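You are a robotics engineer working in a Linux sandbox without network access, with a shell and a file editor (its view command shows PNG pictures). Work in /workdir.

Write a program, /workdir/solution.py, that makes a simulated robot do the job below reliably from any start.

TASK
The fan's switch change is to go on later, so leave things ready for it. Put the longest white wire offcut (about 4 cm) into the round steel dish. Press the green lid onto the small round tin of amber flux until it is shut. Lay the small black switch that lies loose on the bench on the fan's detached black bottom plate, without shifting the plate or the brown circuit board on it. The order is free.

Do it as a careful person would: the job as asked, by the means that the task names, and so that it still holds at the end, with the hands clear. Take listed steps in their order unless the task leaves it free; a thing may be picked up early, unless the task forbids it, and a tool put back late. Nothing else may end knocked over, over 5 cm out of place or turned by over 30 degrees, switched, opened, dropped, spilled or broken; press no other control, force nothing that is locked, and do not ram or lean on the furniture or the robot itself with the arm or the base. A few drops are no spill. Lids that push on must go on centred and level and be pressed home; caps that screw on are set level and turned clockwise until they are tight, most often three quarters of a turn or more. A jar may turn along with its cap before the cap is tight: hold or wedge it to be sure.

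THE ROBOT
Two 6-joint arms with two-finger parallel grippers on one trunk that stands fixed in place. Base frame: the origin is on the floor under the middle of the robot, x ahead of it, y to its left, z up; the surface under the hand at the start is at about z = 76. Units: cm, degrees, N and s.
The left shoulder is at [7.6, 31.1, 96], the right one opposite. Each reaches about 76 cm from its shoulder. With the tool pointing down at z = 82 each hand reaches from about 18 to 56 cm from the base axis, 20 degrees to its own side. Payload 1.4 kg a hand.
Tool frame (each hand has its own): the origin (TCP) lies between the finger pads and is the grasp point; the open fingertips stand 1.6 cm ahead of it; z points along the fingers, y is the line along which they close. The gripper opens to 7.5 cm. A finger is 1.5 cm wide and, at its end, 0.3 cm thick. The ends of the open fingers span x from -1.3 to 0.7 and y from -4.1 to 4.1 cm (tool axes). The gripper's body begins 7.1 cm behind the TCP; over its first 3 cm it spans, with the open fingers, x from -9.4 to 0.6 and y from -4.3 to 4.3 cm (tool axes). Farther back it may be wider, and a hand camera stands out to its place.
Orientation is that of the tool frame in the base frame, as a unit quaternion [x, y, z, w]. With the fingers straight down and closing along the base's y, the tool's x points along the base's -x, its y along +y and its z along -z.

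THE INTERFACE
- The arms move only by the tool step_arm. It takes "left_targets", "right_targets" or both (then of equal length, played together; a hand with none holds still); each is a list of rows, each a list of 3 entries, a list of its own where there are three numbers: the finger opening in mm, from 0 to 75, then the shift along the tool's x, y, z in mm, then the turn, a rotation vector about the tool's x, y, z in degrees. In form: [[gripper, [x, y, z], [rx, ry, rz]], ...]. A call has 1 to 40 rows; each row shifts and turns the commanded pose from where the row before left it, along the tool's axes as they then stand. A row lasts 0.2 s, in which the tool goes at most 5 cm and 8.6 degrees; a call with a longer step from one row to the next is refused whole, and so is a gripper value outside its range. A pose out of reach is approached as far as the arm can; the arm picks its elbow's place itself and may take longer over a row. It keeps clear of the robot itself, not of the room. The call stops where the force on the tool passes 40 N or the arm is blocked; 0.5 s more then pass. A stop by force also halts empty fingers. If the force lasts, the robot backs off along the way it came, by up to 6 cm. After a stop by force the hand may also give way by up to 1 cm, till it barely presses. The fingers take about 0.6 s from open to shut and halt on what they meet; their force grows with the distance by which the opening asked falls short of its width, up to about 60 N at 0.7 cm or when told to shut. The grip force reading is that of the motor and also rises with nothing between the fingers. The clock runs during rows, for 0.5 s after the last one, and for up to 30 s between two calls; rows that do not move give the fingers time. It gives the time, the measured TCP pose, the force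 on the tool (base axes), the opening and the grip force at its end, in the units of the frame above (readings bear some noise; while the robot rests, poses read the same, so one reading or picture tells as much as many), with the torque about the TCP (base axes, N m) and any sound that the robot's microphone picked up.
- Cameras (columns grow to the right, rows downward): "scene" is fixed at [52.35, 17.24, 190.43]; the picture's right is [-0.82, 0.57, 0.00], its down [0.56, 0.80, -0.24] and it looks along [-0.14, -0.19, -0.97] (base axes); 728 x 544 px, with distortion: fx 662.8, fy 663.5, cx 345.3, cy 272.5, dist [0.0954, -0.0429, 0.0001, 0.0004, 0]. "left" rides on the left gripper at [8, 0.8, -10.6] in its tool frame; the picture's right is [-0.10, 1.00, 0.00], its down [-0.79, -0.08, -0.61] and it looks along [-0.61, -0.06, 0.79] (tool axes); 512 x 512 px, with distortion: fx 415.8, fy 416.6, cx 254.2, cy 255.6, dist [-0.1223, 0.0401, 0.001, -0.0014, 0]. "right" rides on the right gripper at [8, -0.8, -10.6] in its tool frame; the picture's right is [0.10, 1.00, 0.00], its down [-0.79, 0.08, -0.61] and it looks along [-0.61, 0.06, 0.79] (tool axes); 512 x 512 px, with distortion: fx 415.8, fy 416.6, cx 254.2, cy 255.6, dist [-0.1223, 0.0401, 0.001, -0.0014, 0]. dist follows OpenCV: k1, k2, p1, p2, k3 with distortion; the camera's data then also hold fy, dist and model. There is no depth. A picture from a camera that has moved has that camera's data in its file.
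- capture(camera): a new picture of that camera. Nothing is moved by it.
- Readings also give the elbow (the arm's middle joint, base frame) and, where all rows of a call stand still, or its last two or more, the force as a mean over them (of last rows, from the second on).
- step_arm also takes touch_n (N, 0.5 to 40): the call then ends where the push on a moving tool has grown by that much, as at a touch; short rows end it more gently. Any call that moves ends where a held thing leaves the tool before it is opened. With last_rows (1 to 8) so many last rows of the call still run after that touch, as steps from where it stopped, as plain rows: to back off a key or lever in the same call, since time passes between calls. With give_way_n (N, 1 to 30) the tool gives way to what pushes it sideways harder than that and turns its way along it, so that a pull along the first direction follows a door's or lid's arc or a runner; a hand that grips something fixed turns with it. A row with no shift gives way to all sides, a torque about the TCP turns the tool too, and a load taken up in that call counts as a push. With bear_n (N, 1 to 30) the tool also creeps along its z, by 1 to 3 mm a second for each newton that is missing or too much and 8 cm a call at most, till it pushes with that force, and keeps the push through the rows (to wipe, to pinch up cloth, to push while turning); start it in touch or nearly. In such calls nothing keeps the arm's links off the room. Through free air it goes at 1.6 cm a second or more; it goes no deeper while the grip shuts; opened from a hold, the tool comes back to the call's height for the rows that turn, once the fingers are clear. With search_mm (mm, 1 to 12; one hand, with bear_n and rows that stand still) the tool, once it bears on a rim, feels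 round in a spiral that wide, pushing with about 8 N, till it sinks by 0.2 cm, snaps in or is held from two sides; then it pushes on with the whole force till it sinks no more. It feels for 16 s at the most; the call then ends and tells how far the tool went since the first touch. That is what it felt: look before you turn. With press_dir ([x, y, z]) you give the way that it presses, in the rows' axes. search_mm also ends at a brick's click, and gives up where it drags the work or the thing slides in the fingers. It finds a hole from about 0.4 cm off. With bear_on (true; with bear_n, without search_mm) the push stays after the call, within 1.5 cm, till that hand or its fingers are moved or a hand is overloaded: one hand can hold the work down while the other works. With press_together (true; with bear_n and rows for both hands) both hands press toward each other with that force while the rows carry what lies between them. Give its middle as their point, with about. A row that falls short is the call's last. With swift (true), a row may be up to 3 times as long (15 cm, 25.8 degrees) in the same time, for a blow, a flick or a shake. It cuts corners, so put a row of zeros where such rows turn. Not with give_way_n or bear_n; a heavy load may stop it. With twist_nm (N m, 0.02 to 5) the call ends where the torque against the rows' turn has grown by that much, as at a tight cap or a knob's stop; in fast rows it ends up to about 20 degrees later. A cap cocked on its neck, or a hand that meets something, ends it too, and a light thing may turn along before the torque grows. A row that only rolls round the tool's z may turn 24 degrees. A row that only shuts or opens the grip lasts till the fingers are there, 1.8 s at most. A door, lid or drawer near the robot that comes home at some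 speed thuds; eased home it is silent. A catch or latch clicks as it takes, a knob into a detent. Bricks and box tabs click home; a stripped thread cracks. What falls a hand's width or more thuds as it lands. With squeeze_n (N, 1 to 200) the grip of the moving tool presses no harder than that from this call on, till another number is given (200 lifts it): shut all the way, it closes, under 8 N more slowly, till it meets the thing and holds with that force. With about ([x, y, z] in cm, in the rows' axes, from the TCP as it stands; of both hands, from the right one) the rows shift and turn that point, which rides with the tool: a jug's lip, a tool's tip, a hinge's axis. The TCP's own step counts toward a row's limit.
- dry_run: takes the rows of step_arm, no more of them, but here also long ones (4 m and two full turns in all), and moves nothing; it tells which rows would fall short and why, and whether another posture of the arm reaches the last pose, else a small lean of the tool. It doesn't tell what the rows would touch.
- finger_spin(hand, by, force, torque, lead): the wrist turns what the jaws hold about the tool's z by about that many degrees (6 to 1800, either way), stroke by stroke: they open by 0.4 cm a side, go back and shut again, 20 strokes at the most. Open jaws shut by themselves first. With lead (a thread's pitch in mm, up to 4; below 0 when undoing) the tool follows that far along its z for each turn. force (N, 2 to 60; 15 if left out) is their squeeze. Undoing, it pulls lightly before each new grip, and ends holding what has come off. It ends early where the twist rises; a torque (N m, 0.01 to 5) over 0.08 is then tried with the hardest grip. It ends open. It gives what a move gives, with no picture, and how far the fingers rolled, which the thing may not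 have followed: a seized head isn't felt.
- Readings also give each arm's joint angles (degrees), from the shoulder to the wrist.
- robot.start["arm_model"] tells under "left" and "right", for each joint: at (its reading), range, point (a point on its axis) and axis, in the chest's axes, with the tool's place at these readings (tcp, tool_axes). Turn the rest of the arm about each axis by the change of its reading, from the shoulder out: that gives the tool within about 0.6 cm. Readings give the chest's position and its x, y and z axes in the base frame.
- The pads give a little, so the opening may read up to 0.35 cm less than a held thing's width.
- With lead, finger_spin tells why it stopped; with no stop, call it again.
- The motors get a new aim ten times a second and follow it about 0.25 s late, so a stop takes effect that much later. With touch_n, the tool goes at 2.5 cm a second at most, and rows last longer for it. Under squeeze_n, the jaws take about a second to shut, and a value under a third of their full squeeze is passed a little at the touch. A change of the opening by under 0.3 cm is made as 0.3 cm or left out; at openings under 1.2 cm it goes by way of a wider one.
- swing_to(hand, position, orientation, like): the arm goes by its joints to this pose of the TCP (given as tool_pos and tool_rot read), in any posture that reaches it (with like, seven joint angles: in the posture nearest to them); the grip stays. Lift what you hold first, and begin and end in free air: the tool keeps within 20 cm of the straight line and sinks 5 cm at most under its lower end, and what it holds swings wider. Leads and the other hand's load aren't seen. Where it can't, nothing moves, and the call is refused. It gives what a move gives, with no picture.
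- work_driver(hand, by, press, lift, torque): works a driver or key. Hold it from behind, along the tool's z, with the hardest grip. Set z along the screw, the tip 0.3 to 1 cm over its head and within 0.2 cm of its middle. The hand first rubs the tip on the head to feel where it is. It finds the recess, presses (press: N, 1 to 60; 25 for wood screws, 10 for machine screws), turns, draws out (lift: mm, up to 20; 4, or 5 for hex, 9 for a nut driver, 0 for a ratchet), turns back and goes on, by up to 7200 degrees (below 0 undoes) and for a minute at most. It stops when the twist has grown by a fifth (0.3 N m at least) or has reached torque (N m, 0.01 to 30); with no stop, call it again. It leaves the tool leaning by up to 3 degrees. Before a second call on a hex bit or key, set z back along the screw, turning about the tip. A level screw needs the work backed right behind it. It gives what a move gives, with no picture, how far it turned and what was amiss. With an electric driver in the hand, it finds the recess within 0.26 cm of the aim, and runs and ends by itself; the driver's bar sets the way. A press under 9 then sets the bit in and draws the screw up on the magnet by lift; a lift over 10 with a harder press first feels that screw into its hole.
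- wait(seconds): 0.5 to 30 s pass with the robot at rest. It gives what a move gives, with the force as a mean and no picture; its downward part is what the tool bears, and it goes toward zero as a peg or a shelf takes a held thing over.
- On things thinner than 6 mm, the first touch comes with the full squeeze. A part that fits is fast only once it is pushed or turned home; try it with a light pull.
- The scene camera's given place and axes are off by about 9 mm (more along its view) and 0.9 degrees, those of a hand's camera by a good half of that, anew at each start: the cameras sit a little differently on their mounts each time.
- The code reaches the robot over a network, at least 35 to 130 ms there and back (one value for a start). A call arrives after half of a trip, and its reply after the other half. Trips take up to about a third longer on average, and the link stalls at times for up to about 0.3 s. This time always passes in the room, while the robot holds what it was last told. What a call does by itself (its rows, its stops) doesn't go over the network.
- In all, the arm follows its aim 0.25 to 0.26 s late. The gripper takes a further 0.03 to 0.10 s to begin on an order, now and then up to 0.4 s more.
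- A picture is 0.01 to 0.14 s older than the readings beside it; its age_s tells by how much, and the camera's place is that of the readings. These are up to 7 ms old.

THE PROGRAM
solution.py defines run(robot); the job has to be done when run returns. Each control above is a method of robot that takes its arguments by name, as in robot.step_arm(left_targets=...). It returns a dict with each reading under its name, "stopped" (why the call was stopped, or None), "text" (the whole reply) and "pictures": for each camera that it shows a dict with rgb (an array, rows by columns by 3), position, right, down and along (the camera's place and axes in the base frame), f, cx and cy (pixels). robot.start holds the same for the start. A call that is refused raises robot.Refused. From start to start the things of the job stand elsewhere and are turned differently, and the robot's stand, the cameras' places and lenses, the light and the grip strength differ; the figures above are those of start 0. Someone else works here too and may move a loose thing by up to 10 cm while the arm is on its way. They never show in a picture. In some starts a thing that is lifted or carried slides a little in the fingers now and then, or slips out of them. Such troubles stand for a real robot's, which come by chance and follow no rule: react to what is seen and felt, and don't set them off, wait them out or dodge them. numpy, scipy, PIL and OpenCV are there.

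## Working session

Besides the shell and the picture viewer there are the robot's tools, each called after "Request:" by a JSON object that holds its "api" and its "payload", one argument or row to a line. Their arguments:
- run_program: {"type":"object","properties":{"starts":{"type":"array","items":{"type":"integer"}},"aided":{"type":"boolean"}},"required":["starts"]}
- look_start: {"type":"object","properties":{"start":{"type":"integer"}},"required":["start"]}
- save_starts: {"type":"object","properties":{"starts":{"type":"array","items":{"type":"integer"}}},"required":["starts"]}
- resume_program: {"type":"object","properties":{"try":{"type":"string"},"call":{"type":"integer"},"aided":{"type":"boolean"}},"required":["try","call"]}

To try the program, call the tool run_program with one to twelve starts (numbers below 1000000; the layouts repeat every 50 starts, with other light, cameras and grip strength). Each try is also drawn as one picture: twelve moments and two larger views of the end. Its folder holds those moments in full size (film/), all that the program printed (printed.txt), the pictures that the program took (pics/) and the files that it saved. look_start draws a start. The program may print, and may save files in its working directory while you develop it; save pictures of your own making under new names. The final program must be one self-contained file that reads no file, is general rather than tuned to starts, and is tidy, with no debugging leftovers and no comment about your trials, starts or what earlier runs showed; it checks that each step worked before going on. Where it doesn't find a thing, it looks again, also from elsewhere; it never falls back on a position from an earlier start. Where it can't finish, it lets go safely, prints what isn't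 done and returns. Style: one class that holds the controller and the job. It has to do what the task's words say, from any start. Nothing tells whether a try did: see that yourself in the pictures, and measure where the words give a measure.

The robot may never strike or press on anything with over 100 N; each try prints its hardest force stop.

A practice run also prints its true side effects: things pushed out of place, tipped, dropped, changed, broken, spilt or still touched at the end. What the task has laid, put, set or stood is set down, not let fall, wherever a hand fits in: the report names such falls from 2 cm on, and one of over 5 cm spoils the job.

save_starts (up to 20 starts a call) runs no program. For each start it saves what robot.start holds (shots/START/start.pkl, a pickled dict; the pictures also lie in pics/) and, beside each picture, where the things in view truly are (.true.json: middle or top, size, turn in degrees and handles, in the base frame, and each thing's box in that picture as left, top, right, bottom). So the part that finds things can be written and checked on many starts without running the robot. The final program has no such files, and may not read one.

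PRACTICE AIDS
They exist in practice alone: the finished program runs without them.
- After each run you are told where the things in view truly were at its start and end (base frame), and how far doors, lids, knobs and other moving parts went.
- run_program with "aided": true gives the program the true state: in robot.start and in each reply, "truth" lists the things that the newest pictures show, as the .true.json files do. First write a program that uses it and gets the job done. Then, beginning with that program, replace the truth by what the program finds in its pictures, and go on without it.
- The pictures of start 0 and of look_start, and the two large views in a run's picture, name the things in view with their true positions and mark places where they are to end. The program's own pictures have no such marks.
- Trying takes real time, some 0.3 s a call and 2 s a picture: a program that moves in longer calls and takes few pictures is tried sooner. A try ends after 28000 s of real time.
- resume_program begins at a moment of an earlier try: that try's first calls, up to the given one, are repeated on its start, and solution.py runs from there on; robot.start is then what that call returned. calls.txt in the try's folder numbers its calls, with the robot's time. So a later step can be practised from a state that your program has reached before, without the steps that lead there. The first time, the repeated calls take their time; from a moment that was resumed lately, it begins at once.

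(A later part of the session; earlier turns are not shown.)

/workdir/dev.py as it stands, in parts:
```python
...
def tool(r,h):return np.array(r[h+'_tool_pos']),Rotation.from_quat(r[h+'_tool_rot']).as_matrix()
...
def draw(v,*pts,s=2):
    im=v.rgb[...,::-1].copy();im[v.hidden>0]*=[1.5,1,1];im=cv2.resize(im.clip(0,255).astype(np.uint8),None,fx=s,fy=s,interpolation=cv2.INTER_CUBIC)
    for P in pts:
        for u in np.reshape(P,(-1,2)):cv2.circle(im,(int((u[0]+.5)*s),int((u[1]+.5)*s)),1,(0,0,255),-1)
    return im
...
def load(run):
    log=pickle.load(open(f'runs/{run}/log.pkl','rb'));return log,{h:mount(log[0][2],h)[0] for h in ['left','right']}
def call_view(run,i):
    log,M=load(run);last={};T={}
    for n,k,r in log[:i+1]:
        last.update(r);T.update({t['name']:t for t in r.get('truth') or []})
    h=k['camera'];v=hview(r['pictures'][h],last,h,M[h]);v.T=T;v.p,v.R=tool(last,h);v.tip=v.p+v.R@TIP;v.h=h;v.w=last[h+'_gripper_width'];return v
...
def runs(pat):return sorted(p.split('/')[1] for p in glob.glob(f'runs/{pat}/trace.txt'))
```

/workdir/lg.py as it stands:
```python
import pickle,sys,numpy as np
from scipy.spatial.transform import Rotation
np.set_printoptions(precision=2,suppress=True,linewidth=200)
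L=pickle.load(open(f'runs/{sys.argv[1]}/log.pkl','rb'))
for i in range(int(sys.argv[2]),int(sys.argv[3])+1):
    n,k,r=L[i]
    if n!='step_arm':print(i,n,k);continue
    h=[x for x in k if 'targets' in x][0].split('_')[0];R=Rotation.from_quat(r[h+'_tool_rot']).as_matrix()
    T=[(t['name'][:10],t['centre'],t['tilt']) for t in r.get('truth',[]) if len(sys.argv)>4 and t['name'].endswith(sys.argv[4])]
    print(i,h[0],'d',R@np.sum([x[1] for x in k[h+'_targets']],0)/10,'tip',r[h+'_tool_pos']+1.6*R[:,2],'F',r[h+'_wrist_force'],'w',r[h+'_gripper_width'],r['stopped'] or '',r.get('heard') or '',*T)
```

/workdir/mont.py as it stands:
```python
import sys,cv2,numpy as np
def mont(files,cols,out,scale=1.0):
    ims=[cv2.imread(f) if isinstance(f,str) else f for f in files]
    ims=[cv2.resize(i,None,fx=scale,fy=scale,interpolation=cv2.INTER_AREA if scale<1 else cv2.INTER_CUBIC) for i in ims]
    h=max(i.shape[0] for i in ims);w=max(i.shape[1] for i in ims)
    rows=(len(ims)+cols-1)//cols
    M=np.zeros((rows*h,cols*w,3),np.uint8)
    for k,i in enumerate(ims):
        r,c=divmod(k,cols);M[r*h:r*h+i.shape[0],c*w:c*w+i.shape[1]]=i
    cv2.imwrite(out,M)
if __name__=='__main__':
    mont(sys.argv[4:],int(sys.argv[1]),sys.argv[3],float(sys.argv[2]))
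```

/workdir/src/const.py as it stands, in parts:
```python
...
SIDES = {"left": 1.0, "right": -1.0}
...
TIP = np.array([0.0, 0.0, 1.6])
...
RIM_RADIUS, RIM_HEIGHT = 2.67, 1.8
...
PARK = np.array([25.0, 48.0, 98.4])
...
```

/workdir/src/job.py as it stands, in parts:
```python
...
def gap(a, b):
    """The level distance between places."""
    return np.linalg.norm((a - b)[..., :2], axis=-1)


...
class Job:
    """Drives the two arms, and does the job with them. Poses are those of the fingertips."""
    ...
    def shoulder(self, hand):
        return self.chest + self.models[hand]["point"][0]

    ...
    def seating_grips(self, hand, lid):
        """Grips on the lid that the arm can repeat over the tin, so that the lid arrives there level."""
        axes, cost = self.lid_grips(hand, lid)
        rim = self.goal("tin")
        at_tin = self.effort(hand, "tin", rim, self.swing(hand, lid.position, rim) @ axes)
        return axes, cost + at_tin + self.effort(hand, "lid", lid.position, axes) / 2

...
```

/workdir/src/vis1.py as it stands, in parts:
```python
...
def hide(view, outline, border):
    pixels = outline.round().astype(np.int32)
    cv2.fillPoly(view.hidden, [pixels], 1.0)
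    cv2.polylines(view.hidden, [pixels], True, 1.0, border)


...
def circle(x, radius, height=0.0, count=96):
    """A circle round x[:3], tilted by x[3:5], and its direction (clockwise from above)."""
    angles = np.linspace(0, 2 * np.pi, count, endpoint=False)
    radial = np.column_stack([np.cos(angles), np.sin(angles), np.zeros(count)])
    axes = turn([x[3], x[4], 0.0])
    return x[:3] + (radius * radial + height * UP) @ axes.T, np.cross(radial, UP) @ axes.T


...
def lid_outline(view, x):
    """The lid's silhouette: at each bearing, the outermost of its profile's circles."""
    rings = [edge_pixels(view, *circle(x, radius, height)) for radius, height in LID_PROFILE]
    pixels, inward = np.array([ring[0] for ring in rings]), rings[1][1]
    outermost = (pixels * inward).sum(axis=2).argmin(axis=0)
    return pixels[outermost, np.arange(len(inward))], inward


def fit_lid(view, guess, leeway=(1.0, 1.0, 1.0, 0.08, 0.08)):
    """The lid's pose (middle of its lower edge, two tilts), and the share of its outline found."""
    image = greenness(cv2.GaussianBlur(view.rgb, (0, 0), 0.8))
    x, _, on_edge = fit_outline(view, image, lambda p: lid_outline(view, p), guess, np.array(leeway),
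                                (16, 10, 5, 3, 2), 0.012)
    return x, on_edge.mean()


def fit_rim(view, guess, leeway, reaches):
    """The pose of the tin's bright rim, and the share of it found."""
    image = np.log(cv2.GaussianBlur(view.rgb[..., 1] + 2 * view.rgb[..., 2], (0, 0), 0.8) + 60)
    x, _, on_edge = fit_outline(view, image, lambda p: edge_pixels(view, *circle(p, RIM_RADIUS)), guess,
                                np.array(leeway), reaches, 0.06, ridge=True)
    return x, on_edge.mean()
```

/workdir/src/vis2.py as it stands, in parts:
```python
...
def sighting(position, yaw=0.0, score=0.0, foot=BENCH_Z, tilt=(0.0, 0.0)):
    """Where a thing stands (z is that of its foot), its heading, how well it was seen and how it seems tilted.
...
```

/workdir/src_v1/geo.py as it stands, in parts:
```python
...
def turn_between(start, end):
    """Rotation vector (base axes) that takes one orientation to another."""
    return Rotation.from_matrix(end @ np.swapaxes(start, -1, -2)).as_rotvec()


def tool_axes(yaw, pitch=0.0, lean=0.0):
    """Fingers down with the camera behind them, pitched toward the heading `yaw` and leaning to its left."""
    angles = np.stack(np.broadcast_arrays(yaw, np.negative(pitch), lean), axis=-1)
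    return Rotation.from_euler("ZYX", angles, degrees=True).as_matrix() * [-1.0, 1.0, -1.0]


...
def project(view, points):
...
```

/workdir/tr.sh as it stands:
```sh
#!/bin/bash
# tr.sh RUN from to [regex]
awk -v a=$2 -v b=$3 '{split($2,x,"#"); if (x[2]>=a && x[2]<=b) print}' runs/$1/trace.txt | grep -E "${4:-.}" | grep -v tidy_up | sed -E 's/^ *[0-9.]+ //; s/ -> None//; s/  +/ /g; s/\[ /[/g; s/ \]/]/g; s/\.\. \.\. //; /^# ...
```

```bash
cd /workdir && ./tr.sh 014_start12 0 96 . 200; python3 lg.py 014_start12 96 156 tin | cut -c1-200
```

```text
#3 survey plate [59.6 -10.1 76.] y24 s0.97; dish [53.4 24.2 76.] y0 s0.69; lid [35.6 -17. 76.] y0 s0.44; tin [22.8 14.4 76.] y0 s1.04; wire [43.48 2.59 76.] y61 s0.57; switch [39.1 -22.15 76.] y0 s0.1
#3 choose left wire [43.48 2.59 85.] -> <-36,10,0>
#6 sight wire view 9.00 -> [44.66 -0.04 76.] y59 s0.72 TRUE [44.4, 1.7, 76.2] y-119.0 t0
#6 choose left wire [44.66 -0.04 76.] -> <-121,8,0>
#8 sight wire view 2.50 -> [44.16 0.09 76.] y59 s0.88 TRUE [44.4, 1.7, 76.2] y-119.0 t0
#10 XX sight Setback("the wire isn't where it was")
#13 survey plate [59.6 -10.1 76.] y21 s0.97; dish [53.6 24.2 76.] y0 s0.69; lid [35.6 -17. 76.] y0 s0.44; tin [22.8 14.4 76.] y0 s1.04; wire [41.38 9.86 76.] y64 s0.62; switch [39.1 -22.15 76.] y0 s0.
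#13 choose right switch [39.1 -22.15 85.] -> <13,0,0>
#16 sight switch view 9.00 -> [39.79 -23.38 76.] y95 s0.58 TRUE [40.1, -23.9, 76.7] y100.0 t16
#16 choose right plate [56.75 -7.68 80.] -> <24,24,0>
#16 choose right switch [39.79 -23.38 76.] -> <-265,15,0>
#18 sight switch view 2.50 -> [39.52 -23.51 76.] y95 s0.55 TRUE [40.1, -23.9, 76.7] y100.0 t16
#20 sight switch view 2.50 -> [39.48 -23.42 76.] y95 s0.58 TRUE [40.1, -23.9, 76.7] y100.0 t16
#22 sight switch view 2.50 -> [39.43 -23.51 76.] y95 s0.55 TRUE [40.1, -23.9, 76.7] y100.0 t16
#35 lower right [39.43 -23.51 76.] 1.50 -> True tip [39.44 -23.53 76.11] lag 0.96 w 3.24 F 7.3
#35 sight switch view 2.50 -> [39.43 -23.42 76.] y95 s0.55 TRUE [40.1, -23.9, 76.7] y100.0 t16
#39 pick right switch .. tip [38.96 -23.76 78.51] lag -0.62 w 1.35 F -2.7
#39 choose right plate [56.75 -7.68 80.] -> <24,24,0>
#40 carry right [52.63 -9.49 83.3] <24,24,0> tip [52.6 -9.63 83.42] lag 0.12 w 1.35 F -0.9
#41 sight plate view 5.00 -> [59.65 -11.77 76.5] y15 s0.67 TRUE [60.4, -11.4, 78.7] y-68.0 t0
#42 carry right [55.08 -8.23 83.7] <24,24,0> tip [55.09 -8.38 84.26] lag 0.56 w 1.35 F -0.6
#54 lower right [55.08 -8.23 80.5] 1.50 -> True tip [54.96 -8.1 80.42] lag 1.39 w 1.35 F 3.8
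#57 release right tip [54.53 -8.7 82.17] lag -1.37 w 2.75 F -2.2
#57 set_down right [55.08 -8.23 80.5] <24,24,0> tip [54.53 -8.7 82.17] lag -1.37 w 2.75 F -2.2
#59 match_switch [55.19 -8.16 76.] y25 s0.42
#59 confirm right switch plate tip [53.23 -9.31 84.28] lag -0.72 w 2.75 F 0.7
#59 lay_switch 
#62 survey plate [59.6 -10.1 76.] y21 s0.97; dish [53.4 24.2 76.] y0 s0.69; lid [35.6 -17. 76.] y0 s0.44; tin [22.8 14.4 76.] y0 s1.05; wire [41.39 9.87 76.] y64 s0.63
#62 choose right lid [35.6 -17. 85.] -> <24,0,0>
#65 sight lid view 9.00 -> [36.15 -17.53 75.89] y0 s1.00 t[-0.36 1.14] TRUE [36.4, -18.1, 76.4] y6.0 t0
#65 choose right lid [36.15 -17.53 75.89] -> <22,5,0>
#67 sight lid view 2.50 -> [36.27 -17.63 75.93] y0 s1.00 t[0.22 0.67] TRUE [36.4, -18.1, 76.4] y6.0 t0
#69 sight lid view 2.50 -> [36.27 -17.55 75.84] y0 s0.99 t[1.21 0.1] TRUE [36.4, -18.1, 76.4] y6.0 t0
#71 sight lid view 2.50 -> [36.21 -17.59 75.82] y0 s0.90 t[1.02 0.43] TRUE [36.4, -18.1, 76.4] y6.0 t0
#81 lower right [36.21 -17.59 75.82] 1.50 -> True tip [36.13 -17.65 76.07] lag 1.03 w 7.48 F 9.0
#81 sight lid view 2.50 -> [36.21 -17.6 75.86] y0 s0.90 t[0.94 0.48] TRUE [36.4, -18.1, 76.4] y6.0 t0
#85 pick right lid .. tip [35.63 -17.77 78.55] lag -0.56 w 5.80 F -1.7
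#86 carry right [24.08 15.73 82.8] <69,5,1> tip [24.06 15.71 83.03] lag 0.23 w 5.80 F -0.6
#87 sight tin view 5.00 -> [22.43 14.44 76.62] y0 s0.71 t[1.48 1.57] TRUE [23.6, 13.6, 76.9] y-114.0 t0
#89 lid_over_rim right [22.43 14.44 78.42] -> [22.43 14.34 81.38 -0.05 0.04] [22.54 14.37 78.41] tip [22.59 14.63 81.51] lag -0.70 w 5.80 F -0.4 TRUE lid-tin [-0.1 0.3 3.9] t3 askew 4.6
#93 lid_over_rim right [22.54 14.37 78.41] -> [22.5 14.36 81.15 0.03 0.01] [22.74 14.29 78.39] tip [22.65 14.62 81.33] lag -0.36 w 5.80 F 0.3 TRUE lid-tin [-0.3 0.3 3.8] t2 askew 0.8
#96 lid_over_rim right [22.74 14.29 78.39] -> [22.82 14.37 80.53 0.04 0.02] [22.75 14.28 78.37] tip [22.96 14.63 80.71] lag 0.16 w 5.80 F 1.2 TRUE lid-tin [0. 0.4 3.2] t3 askew 1.1
96 capture {'camera': 'right'}
97 r d [-0.   -0.07 -0.25] tip [22.92 14.58 80.44] F [0.9, 3.9, 0.0] w 5.8   ('flux tin', [23.6, 13.6, 76.9], 0)
98 r d [ 0.02 -0.05 -0.25] tip [22.91 14.48 80.1 ] F [1.1, 3.5, 1.2] w 5.8   ('flux tin', [23.6, 13.6, 76.9], 0)
99 r d [ 0.02  0.   -0.25] tip [22.95 14.53 79.98] F [2.9, 8.5, 0.4] w 5.8   ('flux tin', [23.6, 13.6, 76.9], 0)
100 r d [ 0.01 -0.02 -0.25] tip [23.01 14.44 79.75] F [0.5, 5.2, -0.2] w 5.8   ('flux tin', [23.6, 13.6, 76.9], 0)
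101 r d [-0.02  0.02 -0.25] tip [23.04 14.52 79.69] F [0.7, 2.2, 0.3] w 5.8   ('flux tin', [23.6, 13.6, 76.9], 0)
102 r d [-0.04 -0.02 -0.25] tip [23.   14.41 79.3 ] F [0.1, 2.0, 0.7] w 5.8   ('flux tin', [23.6, 13.6, 76.9], 0)
103 r d [-0.02  0.04 -0.25] tip [23.   14.45 79.28] F [0.4, -0.1, 2.1] w 5.8   ('flux tin', [23.6, 13.6, 76.9], 0)
104 r d [-0.02  0.01 -0.25] tip [23.07 14.61 79.21] F [-0.9, 0.9, 2.3] w 5.8   ('flux tin', [23.6, 13.6, 76.9], 0)
105 r d [-0.06 -0.06 -0.25] tip [23.   14.63 79.08] F [0.5, 0.0, 1.0] w 5.8   ('flux tin', [23.6, 13.6, 76.9], 0)
106 r d [-0.02 -0.07 -0.25] tip [22.95 14.57 78.76] F [-0.3, 0.4, 2.3] w 5.8   ('flux tin', [23.6, 13.6, 76.9], 0)
107 r d [ 0.   -0.04 -0.25] tip [23.   14.57 78.74] F [-1.0, -1.8, 1.8] w 5.8   ('flux tin', [23.6, 13.6, 76.9], 0)
108 r d [-0.02 -0.04 -0.25] tip [22.96 14.57 78.63] F [1.9, 3.6, 3.6] w 5.8   ('flux tin', [23.6, 13.6, 76.9], 0)
109 r d [-0.   -0.04 -0.25] tip [22.96 14.57 78.6 ] F [0.9, 2.6, 3.8] w 5.8   ('flux tin', [23.6, 13.6, 76.9], 0)
110 r d [-0.   -0.01  0.5 ] tip [22.96 14.58 78.64] F [1.6, 3.3, 2.9] w 5.8   ('flux tin', [23.6, 13.6, 76.9], 0)
111 r d [-0.  0.  0.] tip [22.95 14.57 78.62] F [0.3, -0.9, 1.3] w 7.21   ('flux tin', [23.6, 13.6, 76.9], 0)
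112 r d [0.02 0.08 4.  ] tip [22.79 13.87 80.8 ] F [-0.4, 0.0, -4.0] w 7.21   ('flux tin', [23.6, 13.6, 76.9], 0)
113 capture {'camera': 'right'}
114 r d [0.01 0.04 2.  ] tip [22.78 13.82 82.91] F [0.6, -1.0, -2.2] w 7.21   ('flux tin', [23.6, 13.6, 76.9], 0)
115 r d [-0.  0.  0.] tip [22.89 14.02 83.55] F [-0.8, -1.2, -1.3] w 0.04   ('flux tin', [23.6, 13.6, 76.9], 0)
116 r d [ 0.04  0.41 -3.16] tip [22.89 14.75 81.42] F [-2.3, -4.5, 2.0] w 0.04   ('flux tin', [23.6, 13.6, 76.9], 0)
117 r d [ 0.04 -0.1  -0.25] tip [23.04 14.58 81.06] F [-0.3, 0.1, 2.2] w 0.04   ('flux tin', [23.6, 13.6, 76.9], 0)
118 r d [-0.04 -0.01 -0.25] tip [23.02 14.61 81.01] F [0.3, -0.6, 1.2] w 0.04   ('flux tin', [23.6, 13.6, 76.9], 0)
119 r d [-0.03 -0.02 -0.25] tip [22.99 14.55 80.7 ] F [-0.3, -0.2, 1.9] w 0.04   ('flux tin', [23.6, 13.6, 76.9], 0)
120 r d [-0.01  0.01 -0.25] tip [22.91 14.5  80.41] F [0.8, 2.9, 1.6] w 0.04   ('flux tin', [23.6, 13.6, 76.9], 0)
121 r d [ 0.02  0.03 -0.25] tip [22.9  14.4  80.03] F [-0.5, -1.5, 2.2] w 0.04   ('flux tin', [23.6, 13.6, 76.9], 0)
122 r d [ 0.03  0.08 -0.25] tip [22.84 14.38 79.53] F [-2.8, -5.9, 0.5] w 0.04   ('flux tin', [23.6, 13.6, 76.9], 0)
123 r d [ 0.06  0.09 -0.25] tip [22.89 14.37 79.51] F [-2.7, -7.1, 2.0] w 0.04   ('flux tin', [23.6, 13.6, 76.9], 0)
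124 r d [ 0.04  0.09 -0.25] tip [22.93 14.5  79.49] F [-2.4, -5.8, 1.9] w 0.04   ('flux tin', [23.6, 13.6, 76.9], 0)
125 r d [ 0.02  0.03 -0.25] tip [22.97 14.61 79.45] F [-2.7, -6.8, 1.5] w 0.04   ('flux tin', [23.6, 13.6, 76.9], 0)
126 r d [-0.19 -0.31 -0.  ] tip [23.   14.65 79.48] F [3.2, 9.1, 3.8] w 0.04   ('flux tin', [23.6, 13.6, 76.9], 0)
127 r d [-0.2  -0.34 -0.01] tip [22.91 14.68 79.46] F [2.3, 6.7, 4.2] w 0.04   ('flux tin', [23.6, 13.6, 76.9], 0)
128 r d [-0.15 -0.35 -0.02] tip [22.86 14.68 79.49] F [3.4, 7.4, 4.0] w 0.04   ('flux tin', [23.6, 13.6, 76.9], 0)
129 r d [-0.12 -0.35 -0.02] tip [22.9  14.64 79.5 ] F [1.2, 6.7, 3.3] w 0.04   ('flux tin', [23.6, 13.6, 76.9], 0)
130 r d [-0.13 -0.31 -0.37] tip [22.89 14.62 79.46] F [1.3, 5.6, 4.6] w 0.04   ('flux tin', [23.6, 13.6, 76.9], 0)
131 r d [-0.13 -0.29 -0.37] tip [22.93 14.61 79.48] F [3.0, 5.8, 5.3] w 0.04   ('flux tin', [23.6, 13.6, 76.9], 0)
132 r d [-0.15 -0.28 -0.38] tip [22.88 14.59 79.46] F [2.7, 5.1, 6.4] w 0.04   ('flux tin', [23.6, 13.6, 76.9], 0)
133 r d [-0.12 -0.26 -0.38] tip [22.77 14.6  79.44] F [1.7, 5.6, 6.7] w 0.04   ('flux tin', [23.6, 13.6, 76.9], 0)
134 r d [-0.05 -0.27 -0.38] tip [22.85 14.55 79.4 ] F [2.4, 5.1, 8.4] w 0.04   ('flux tin', [23.6, 13.6, 76.9], 0)
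135 r d [-0.1  -0.23 -0.38] tip [22.87 14.52 79.42] F [2.1, 6.5, 9.8] w 0.04   ('flux tin', [23.6, 13.6, 76.9], 0)
136 r d [-0.11 -0.21 -0.38] tip [22.82 14.5  79.4 ] F [1.0, 4.1, 11.2] w 0.04   ('flux tin', [23.6, 13.6, 76.9], 0)
137 r d [-0.07 -0.2  -0.38] tip [22.82 14.49 79.37] F [0.6, 3.3, 12.4] w 0.04   ('flux tin', [23.6, 13.6, 76.9], 0)
138 r d [-0.08 -0.19 -0.38] tip [22.82 14.49 79.36] F [0.2, 4.4, 12.3] w 0.04   ('flux tin', [23.6, 13.6, 76.9], 0)
139 r d [-0.08 -0.18 -0.39] tip [22.81 14.48 79.34] F [0.8, 2.8, 12.4] w 0.04   ('flux tin', [23.6, 13.6, 76.9], 0)
140 r d [-0.07 -0.17 -0.39] tip [22.77 14.48 79.34] F [0.6, 2.9, 14.8] w 0.04   ('flux tin', [23.6, 13.6, 76.9], 0)
141 r d [-0.04 -0.17 -0.39] tip [22.75 14.49 79.29] F [0.6, 2.2, 15.9] w 0.04   ('flux tin', [23.6, 13.6, 76.9], 0)
142 r d [-0.03 -0.18 -0.39] tip [22.75 14.49 79.28] F [1.1, 2.4, 17.4] w 0.04   ('flux tin', [23.6, 13.6, 76.9], 0)
143 r d [-0.03 -0.17 -0.39] tip [22.78 14.49 79.26] F [0.2, 2.9, 18.2] w 0.04   ('flux tin', [23.6, 13.6, 76.9], 0)
144 r d [-0.04 -0.17 -0.39] tip [22.76 14.53 79.25] F [-1.5, 0.7, 19.1] w 0.04   ('flux tin', [23.6, 13.6, 76.9], 0)
145 r d [-0.03 -0.19 -0.4 ] tip [22.77 14.54 79.22] F [-1.0, 0.3, 22.0] w 0.04   ('flux tin', [23.6, 13.6, 76.9], 0)
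146 r d [-0.04 -0.19 -0.4 ] tip [22.76 14.56 79.22] F [-1.0, -0.1, 21.4] w 0.04   ('flux tin', [23.6, 13.6, 76.9], 0)
147 r d [-0.02 -0.2  -0.41] tip [22.74 14.54 79.19] F [-0.6, 0.4, 21.9] w 0.04   ('flux tin', [23.6, 13.6, 76.9], 0)
148 r d [-0.02 -0.19 -0.4 ] tip [22.72 14.45 79.06] F [-2.1, -0.6, 24.0] w 0.04   ('flux tin', [23.6, 13.6, 76.9], 0)
149 r d [-0.   -0.13 -0.39] tip [22.72 14.46 79.03] F [-1.5, -1.0, 24.8] w 0.04   ('flux tin', [23.6, 13.6, 76.9], 0)
150 r d [-0.   -0.13 -0.39] tip [22.7  14.49 78.99] F [-1.8, -1.1, 25.6] w 0.04   ('flux tin', [23.6, 13.6, 76.9], 0)
151 r d [ 0.01 -0.15 -0.4 ] tip [22.69 14.53 78.97] F [-2.5, -1.9, 26.6] w 0.04   ('flux tin', [23.6, 13.6, 76.9], 0)
152 r d [0.14 0.38 0.05] tip [22.71 14.53 78.78] F [-1.5, -2.0, 24.9] w 0.04   ('flux tin', [23.6, 13.6, 76.9], 0)
153 r d [0.02 0.01 3.5 ] tip [22.83 14.52 79.13] F [-1.6, 0.0, 14.7] w 0.04   ('flux tin', [23.6, 13.6, 76.9], 0)
154 r d [0.6  1.48 6.33] tip [21.27 10.19 80.86] F [-3.4, -6.5, -0.8] w 0.04  snap ('flux tin', [23.0, 12.0, 76.9], 0)
155 r d [-35.86 -36.45  25.64] tip [ 25.07 -47.59 103.61] F [-2.4, 2.2, -3.1] w 7.48   ('flux tin', [23.0, 12.0, 76.9], 0)
156 r d [ 0.09  0.02 -5.21] tip [ 25.01 -47.96  99.17] F [0.9, 0.5, 2.9] w 7.48   ('flux tin', [23.0, 12.0, 76.9], 0)
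```

```bash
cd /workdir && cat lg.py; python3 lg.py 014_start21 134 153 tin | cut -c1-200
```

```text
import pickle,sys,numpy as np
from scipy.spatial.transform import Rotation
np.set_printoptions(precision=2,suppress=True,linewidth=200)
L=pickle.load(open(f'runs/{sys.argv[1]}/log.pkl','rb'))
for i in range(int(sys.argv[2]),int(sys.argv[3])+1):
    n,k,r=L[i]
    if n!='step_arm':print(i,n,k);continue
    h=[x for x in k if 'targets' in x][0].split('_')[0];R=Rotation.from_quat(r[h+'_tool_rot']).as_matrix()
    T=[(t['name'][:10],t['centre'],t['tilt']) for t in r.get('truth',[]) if len(sys.argv)>4 and t['name'].endswith(sys.argv[4])]
    print(i,h[0],'d',R@np.sum([x[1] for x in k[h+'_targets']],0)/10,'tip',r[h+'_tool_pos']+1.6*R[:,2],'F',r[h+'_wrist_force'],'w',r[h+'_gripper_width'],r['stopped'] or '',r.get('heard') or '',*T)
134 capture {'camera': 'right'}
135 r d [-0.09 -0.08 -0.25] tip [42.11 -4.8  79.88] F [2.5, 2.9, 0.6] w 5.8   ('flux tin', [41.6, -6.3, 76.9], 0)
136 r d [-0.17 -0.14 -0.25] tip [41.8  -5.   79.32] F [2.8, 1.5, -0.3] w 5.8   ('flux tin', [41.6, -6.3, 76.9], 0)
137 r d [-0.02 -0.04 -0.25] tip [41.82 -4.97 79.16] F [1.9, 1.1, 0.0] w 5.8   ('flux tin', [41.6, -6.3, 76.9], 0)
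138 r d [-0.02 -0.05 -0.25] tip [41.78 -5.04 78.94] F [3.4, 2.6, -0.5] w 5.8   ('flux tin', [41.6, -6.3, 76.9], 0)
139 r d [-0.   -0.01 -0.25] tip [41.92 -4.99 78.81] F [1.9, 0.4, 1.3] w 5.8   ('flux tin', [41.6, -6.3, 76.9], 0)
140 r d [-0.08 -0.04 -0.25] tip [41.76 -5.07 78.54] F [2.8, 2.4, 0.2] w 5.8   ('flux tin', [41.6, -6.3, 76.9], 0)
141 r d [ 0.   -0.   -0.25] tip [41.65 -5.19 78.21] F [2.6, 2.1, -0.8] w 5.8   ('flux tin', [41.6, -6.3, 76.9], 0)
142 r d [ 0.06  0.06 -0.25] tip [41.69 -5.13 78.15] F [-0.4, -0.1, 0.3] w 5.8   ('flux tin', [41.6, -6.3, 76.9], 0)
143 r d [ 0.04  0.03 -0.25] tip [41.77 -5.07 78.11] F [-3.2, -2.1, 1.7] w 5.8   ('flux tin', [41.6, -6.3, 76.9], 0)
144 r d [ 0.   -0.   -0.25] tip [41.77 -5.08 77.97] F [-3.8, -2.0, 1.8] w 5.8   ('flux tin', [41.6, -6.3, 76.9], 0)
145 r d [-0.    0.   -0.25] tip [41.96 -4.93 77.82] F [-0.8, -0.9, 2.1] w 5.8   ('flux tin', [41.7, -6.2, 76.9], 0)
146 r d [-0.09 -0.07 -0.25] tip [41.97 -4.94 77.59] F [-0.6, -0.2, 1.6] w 5.8   ('flux tin', [41.7, -6.2, 76.9], 0)
147 r d [-0.1  -0.06 -0.25] tip [41.96 -4.91 77.51] F [3.9, 2.9, 3.1] w 5.8   ('flux tin', [41.7, -6.2, 76.9], 0)
148 r d [-0.09 -0.08 -0.25] tip [41.93 -4.82 77.46] F [0.8, -0.4, 4.6] w 5.8   ('flux tin', [41.7, -6.2, 76.9], 0)
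149 r d [-0.08 -0.12 -0.25] tip [41.97 -4.93 77.45] F [3.6, 2.3, 5.3] w 5.81   ('flux tin', [41.7, -6.2, 76.9], 0)
150 r d [0.1  0.05 6.  ] tip [41.1  -5.63 81.46] F [5.6, 4.0, -3.2] w 5.81   ('flux tin', [40.8, -6.8, 76.9], 0)
151 r d [0.69 0.53 0.02] tip [42.26 -4.72 82.83] F [-4.1, -3.0, 1.1] w 5.81   ('flux tin', [40.8, -6.8, 76.9], 0)
152 r d [-0.35 -0.28 -0.94] tip [41.82 -5.03 81.73] F [1.1, 0.1, 1.2] w 5.81   ('flux tin', [40.8, -6.8, 76.9], 0)
153 capture {'camera': 'right'}
```

```bash
cd /workdir && rm -f v/*.png && cat > t30.py <<'E'
from dev import *
ims=[]
for run,i,rim,tilt,lidg in [('014_start12',93,[22.54,14.37,78.41],[1.48,1.57],[22.5,14.36,81.15,.03,.01]),('014_start12',96,[22.74,14.29,78.39],[1.48,1.57],[22.82,14.37,80.53,.04,.02])]:
    v=call_view(run,i); lid,f=fit_lid(v,np.array(lidg),(0.5,0.5,0.3,0.08,0.08)); o=lid_outline(v,lid)[0]; hide(v,o,7)
    x,g=fit_rim(v,np.r_[rim,np.radians(tilt)],(0.4,0.4,0.04,0.002,0.002),(8,4,2)); print(lid,f,x,g,v.T['flux tin'],v.T['flux tin lid'])
    v.hidden*=0
    ims.append(draw(v,o,project(v,circle(x,RIM_RADIUS)[0]),s=3)[450:1350,300:1250])
cv2.imwrite('v/a.png',np.hstack(ims))
E
python3 t30.py; grep -h "lower.*1.80" runs/01[34]*/trace.txt | sed -E 's/ +/ /g' | cut -c1-200
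```

```text
[22.51 14.36 81.14  0.03  0.01] 0.7916666666666666 [22.74 14.29 78.39  0.03  0.03] 0.4791666666666667 {'name': 'flux tin', 'centre': [23.6, 13.6, 76.9], 'size': [5.4, 5.4, 1.8], 'yaw': -114.0, 'tilt': 0, 'foot_top_z': [76.0, 77.8]} {'name': 'flux tin lid', 'centre': [23.3, 13.9, 80.7], 'size': [5.8, 5.8, 0.8], 'yaw': 51.0, 'tilt': 2, 'foot_top_z': [80.2, 81.2]}
[22.82 14.37 80.53  0.04  0.02] 0.6979166666666666 [22.75 14.28 78.37  0.03  0.03] 0.4479166666666667 {'name': 'flux tin', 'centre': [23.6, 13.6, 76.9], 'size': [5.4, 5.4, 1.8], 'yaw': -114.0, 'tilt': 0, 'foot_top_z': [76.0, 77.8]} {'name': 'flux tin lid', 'centre': [23.6, 14.0, 80.1], 'size': [5.8, 5.8, 0.8], 'yaw': 51.0, 'tilt': 3, 'foot_top_z': [79.6, 80.7]}
 100.2 #84 lower right [22.9 14.31 78.58] 1.80 -> True tip [22.9 14.42 78.53] lag 1.28 w 5.80 F 5.3 TRUE lid-tin [0.1 0.3 1.2] t11
 119.0 #116 lower right [36.38 -5.15 78.25] 1.80 -> True tip [36.41 -5.16 77.94] lag 1.34 w 5.73 F 4.7 TRUE lid-tin [ 0. -0.1 1.3] t0
 158.2 #164 lower right [32.58 -1.64 78.13] 1.80 -> True tip [32.71 -1.54 77.69] lag 1.29 w 5.81 F 7.0 TRUE lid-tin [0.2 0.1 1.1] t9
 160.0 #162 lower right [35.23 1.82 78.23] 1.80 -> True tip [35.29 1.88 78.04] lag 0.94 w 5.87 F 2.6 TRUE lid-tin [0.1 0. 1.3] t1
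 222.2 #206 lower right [28.86 2.31 79.43] 1.80 -> True tip [28.91 2.37 78.04] lag 1.19 w 5.71 F 5.8 TRUE lid-tin [-0.1 -0.3 1.3] t0
 419.4 #411 lower right [28.62 3.19 78.11] 1.80 -> True tip [28.64 3.24 78.03] lag 1.06 w 5.78 F 5.6 TRUE lid-tin [0. 0.1 1.3] t2
 62.1 #55 lower right [55.72 -7.99 80. ] 1.50 -> True tip [55.67 -7.91 80.37] lag 1.67 w 1.35 F 6.1
 116.7 #115 lower left [25.26 -1.78 78.74] 1.80 -> True tip [25.22 -1.81 77.65] lag 1.15 w 5.73 F 5.8 TRUE lid-tin [0. 0. 0.8] t0
 101.4 #102 lower right [28.68 -0.39 78.21] 1.80 -> True tip [28.74 -0.27 77.64] lag 1.49 w 5.80 F 8.9 TRUE lid-tin [0.1 0.1 1.1] t7
 158.2 #164 lower left [32.49 24.04 77.67] 1.80 -> True tip [32.6 24.02 77.6 ] lag 0.87 w 5.74 F 9.0 TRUE lid-tin [0.2 0. 1.1] t7
 271.6 #285 lower left [31.98 24.2 77.75] 1.80 -> True tip [31.93 24.2 76.88] lag 0.81 w 5.74 F 10.6 TRUE lid-tin [0. 0. 0.8] t0
 134.6 #109 lower right [22.96 14.48 78.55] 1.80 -> True tip [22.96 14.57 78.6 ] lag 1.29 w 5.80 F 3.8 TRUE lid-tin [0.1 0.3 1.2] t11
 125.5 #107 lower right [28.84 2.77 78.1 ] 1.80 -> True tip [28.89 2.8 78.03] lag 1.18 w 5.73 F 4.2 TRUE lid-tin [0. 0.1 1.3] t1
 106.5 #101 lower right [28.7 -0.38 78.28] 1.80 -> True tip [28.72 -0.38 77.98] lag 1.19 w 5.83 F 4.8 TRUE lid-tin [ 0. -0.1 1.2] t7
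 74.9 #55 lower right [55.39 -8.79 79.75] 1.50 -> True tip [55.45 -8.81 80.03] lag 1.47 w 1.31 F 4.9
 137.1 #115 lower right [23.06 8.98 78.45] 1.80 -> True tip [23.09 9.05 78.26] lag 1.29 w 5.71 F 4.4 TRUE lid-tin [0. 0.1 1.3] t1
 157.6 #149 lower right [41.77 -5.07 77.9 ] 1.80 -> True tip [41.97 -4.93 77.45] lag 1.28 w 5.81 F 5.3 TRUE lid-tin [0. 0. 0.8] t0
 175.1 #171 lower right [41.12 -5.52 77.89] 1.80 -> True tip [41.23 -5.53 77.9 ] lag 1.13 w 5.81 F 3.9 TRUE lid-tin [0.2 0. 1.3] t1
 127.0 #105 lower left [31.87 11.67 78.05] 1.80 -> True tip [31.84 11.67 77.9 ] lag 0.92 w 5.86 F 5.8 TRUE lid-tin [0. 0. 1.2] t2
 122.3 #108 lower left [37.5 5.78 78.28] 1.80 -> True tip [37.58 5.69 77.8 ] lag 1.05 w 5.75 F 4.4 TRUE lid-tin [-0.1 0.1 1.3] t5
 163.2 #149 lower right [28.1 -2.3 78.3] 1.80 -> True tip [28.13 -2.31 78.14] lag 1.20 w 5.83 F 5.8 TRUE lid-tin [0. 0. 1.3] t1
```

View /workdir/v/a.png

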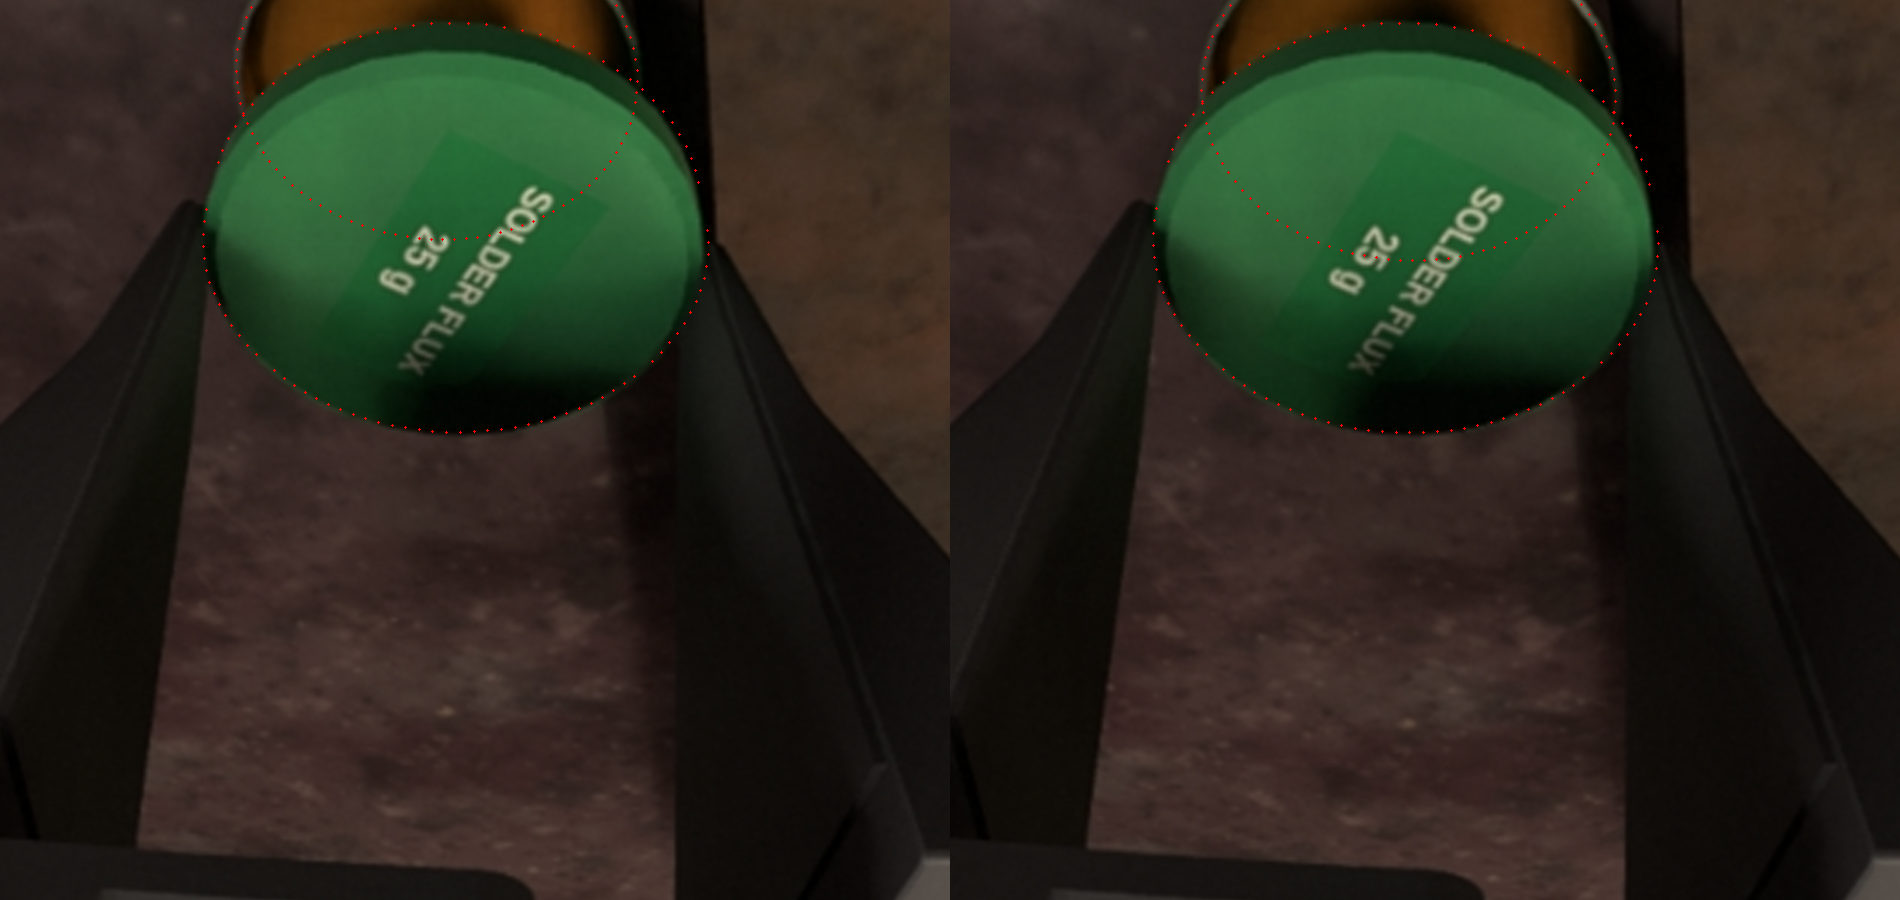

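```bash
cd /workdir && cat t25.py; ls shots | wc -l; ls shots/0 shots/0/pics; cat > t31.py <<'E'
from dev import *
N={'wire': 'white wire offcut', 'lid': 'flux tin lid', 'tin': 'flux tin', 'switch': 'new power switch', 'dish': 'screw dish', 'plate': 'fan bottom plate'}
for s in range(40):
    d=pickle.load(open(f'shots/{s}/start.pkl','rb'))
    T={}
    for f in glob.glob(f'shots/{s}/pics/*scene*.true.json')+glob.glob(f'shots/{s}/*scene*.true.json'):
        j=json.load(open(f)); j=j if isinstance(j,list) else j.get('things',j)
        T.update({t['name']:t for t in j})
    J=Job.__new__(Job);J.chest=np.array(d['chest position']);J.models=d['arm_model'];J.covered=False
    J.things={k:sighting(T[n]['centre'],T[n]['yaw']+90) for k,n in N.items() if k in('lid','tin','dish','plate')}
    c={h:J.seating_grips(h,J.things['lid'])[1].min() for h in SIDES}
    print(s,'lid',J.things['lid'].position[:2],'tin',J.things['tin'].position[:2],'L %.1f R %.1f'%(c['left'],c['right']),'d',[int(gap(J.shoulder(h),J.things['tin'].position)) for h in SIDES])
E
python3 t31.py
```

```text
from dev import *
o=[]
for s in range(40):
    d=pickle.load(open(f'shots/{s}/start.pkl','rb')); v=make_view(d['pictures']['scene'])
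    J=json.load(open(glob.glob(f'shots/{s}/**/*scene*.true.json',recursive=True)[0])); T={t['name']:t for t in (J if isinstance(J,list) else J['things'])}
    c=np.array(T['white wire offcut']['centre']); F=find_wire(v,*NEAR_AREA)
    good=[x for x in F if gap(x.position,c)<5 and abs(wrap(2*(x.yaw-T['white wire offcut']['yaw'])))<30]
    bad=[x for x in F if not good or gap(x.position,good[0].position)>2]
    o.append('%d:%.2f/%.2f%s'%(s,good[0].score if good else 0,bad[0].score if bad else 0,'@%.0f,%.0f'%tuple(bad[0].position[:2]) if bad and bad[0].score>.25 else ''))
print(*o)
40
shots/0:
pics
start.pkl

shots/0/pics:
000_left.json
000_left.png
000_left.true.json
000_right.json
000_right.png
000_right.true.json
000_scene.json
000_scene.png
000_scene.true.json
0 lid [ 33.8 -19.1] tin [24.2  2.9] L 2.2 R 0.0 d [32, 37]
1 lid [41.9  6. ] tin [27.7 -2.1] L 0.0 R 0.5 d [38, 35]
2 lid [27.9 -5.2] tin [29.1  8.5] L 0.0 R 0.1 d [31, 44]
3 lid [26.4 -7.2] tin [32.  21.2] L 0.0 R 3.1 d [27, 57]
4 lid [37.3 -1.2] tin [37.5 12.8] L 0.0 R 1.3 d [35, 53]
5 lid [ 35.1 -14.2] tin [32.1 24.2] L 1.6 R 4.2 d [26, 60]
6 lid [23.9 -6.9] tin [35.5  9.3] L 0.0 R 0.4 d [36, 49]
7 lid [ 25.5 -12.8] tin [22.8  9.6] L 0.3 R 0.0 d [26, 43]
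8 lid [ 38.1 -20.7] tin [31.3  6.7] L 3.8 R 0.1 d [34, 44]
9 lid [ 30.7 -11.7] tin [30.2  3.7] L 0.2 R 0.0 d [35, 41]
10 lid [27.5  1.6] tin [32.  18.8] L 0.0 R 1.8 d [28, 55]
11 lid [ 30.3 -14.8] tin [39.5  7.8] L 0.5 R 0.8 d [40, 50]
12 lid [ 36.4 -18.1] tin [23.6 13.6] L 4.9 R 0.1 d [24, 47]
13 lid [ 32.4 -20.1] tin [36.3 -4.8] L 2.1 R 0.0 d [46, 39]
14 lid [ 26.8 -13.5] tin [32.8 -3.7] L 0.2 R 0.0 d [43, 37]
15 lid [32.7 -5.1] tin [46.8  9.3] L 0.1 R 2.3 d [45, 56]
16 lid [ 23.7 -10.3] tin [35.2  1.1] L 0.0 R 0.0 d [41, 42]
17 lid [40.5 -4.7] tin [29.3  1.5] L 0.3 R 0.0 d [36, 39]
18 lid [38.8  2.9] tin [25.2 -1.4] L 0.0 R 0.1 d [36, 34]
19 lid [44.8 -5.4] tin [28.3  0. ] L 0.8 R 0.1 d [37, 37]
20 lid [37.3  6.5] tin [23.   9.6] L 0.0 R 0.1 d [26, 43]
21 lid [ 30.4 -16.5] tin [41.6 -6.3] L 0.8 R 0.0 d [50, 42]
22 lid [ 26.9 -11.1] tin [31.9 12.9] L 0.1 R 0.6 d [31, 50]
23 lid [23.6 -9.1] tin [29.  25.4] L 0.2 R 7.0 d [23, 59]
24 lid [ 33.2 -10.7] tin [37.4  5.5] L 0.3 R 0.2 d [39, 47]
25 lid [ 30.7 -13.9] tin [27.8 -1.5] L 0.4 R 0.0 d [38, 35]
26 lid [ 27.  -18.4] tin [35.9  4. ] L 0.9 R 0.3 d [39, 45]
27 lid [38.  -0.6] tin [50.4 15.2] L 0.1 R inf d [46, 63]
28 lid [ 31.7 -11.3] tin [26.2 17.3] L 0.7 R 0.8 d [23, 51]
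29 lid [26.5 -2.4] tin [37.8 20.4] L 0.0 R 3.7 d [33, 59]
30 lid [ 26.6 -15. ] tin [35.6 19.3] L 0.3 R 3.9 d [31, 57]
31 lid [42.7  3.6] tin [39.4 26.5] L 0.0 R inf d [33, 65]
32 lid [28.7 -3.7] tin [34.1  7.8] L 0.0 R 0.1 d [35, 47]
33 lid [ 40.5 -19.7] tin [39.5 19.8] L 3.8 R 3.8 d [35, 60]
34 lid [ 38.3 -18.4] tin [43.6 -1.5] L 2.4 R 0.1 d [49, 47]
35 lid [ 32.3 -15.7] tin [38.  12.7] L 0.9 R 1.6 d [36, 53]
36 lid [ 33.2 -11.2] tin [45.2  3.8] L 0.3 R 0.8 d [47, 51]
37 lid [27. -7.] tin [29.6  8.8] L 0.0 R 0.1 d [31, 45]
38 lid [ 26.5 -15.6] tin [35.  15.7] L 0.4 R 2.4 d [32, 54]
39 lid [35.2  5.3] tin [26.9 24.4] L 0.4 R 3.1 d [21, 58]
```

```bash
cd /workdir && cat > t32.py <<'E'
from dev import *
for run in runs('01[34]*'):
    log=pickle.load(open(f'runs/{run}/log.pkl','rb'));last={};o={'left':set(),'right':set()}
    for n,k,r in log:
        last.update(r)
        if n=='capture' and k['camera']=='scene':
            for h in SIDES:
                p,R=tool(last,h);e=p+R@TIP-PARK*[1,SIDES[h],1];a=np.degrees(np.linalg.norm(turn_between(R,tool_axes(20*SIDES[h]))))
                o[h].add((round(float(np.linalg.norm(e)),1),round(float(a))))
    print(run,[max(v) for v in o.values()])
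E
python3 t32.py
```

```text
013_start12 [(0.4, 0), (0.4, 0)]
013_start13 [(0.6, 1), (0.3, 0)]
013_start14 [(0.3, 0), (0.3, 0)]
013_start16 [(0.3, 0), (0.2, 0)]
013_start17 [(0.3, 0), (0.3, 0)]
013_start18 [(0.2, 0), (0.2, 0)]
013_start19 [(0.5, 0), (0.5, 1)]
013_start5 [(0.7, 0), (0.3, 0)]
014_start12 [(0.3, 1), (0.8, 0)]
014_start17 [(0.2, 0), (0.3, 0)]
014_start19 [(0.4, 0), (0.2, 0)]
014_start20 [(0.2, 1), (0.4, 0)]
014_start21 [(0.4, 1), (0.3, 0)]
014_start22 [(0.3, 1), (0.3, 0)]
014_start24 [(0.4, 0), (0.3, 1)]
014_start25 [(0.3, 0), (0.4, 0)]
```

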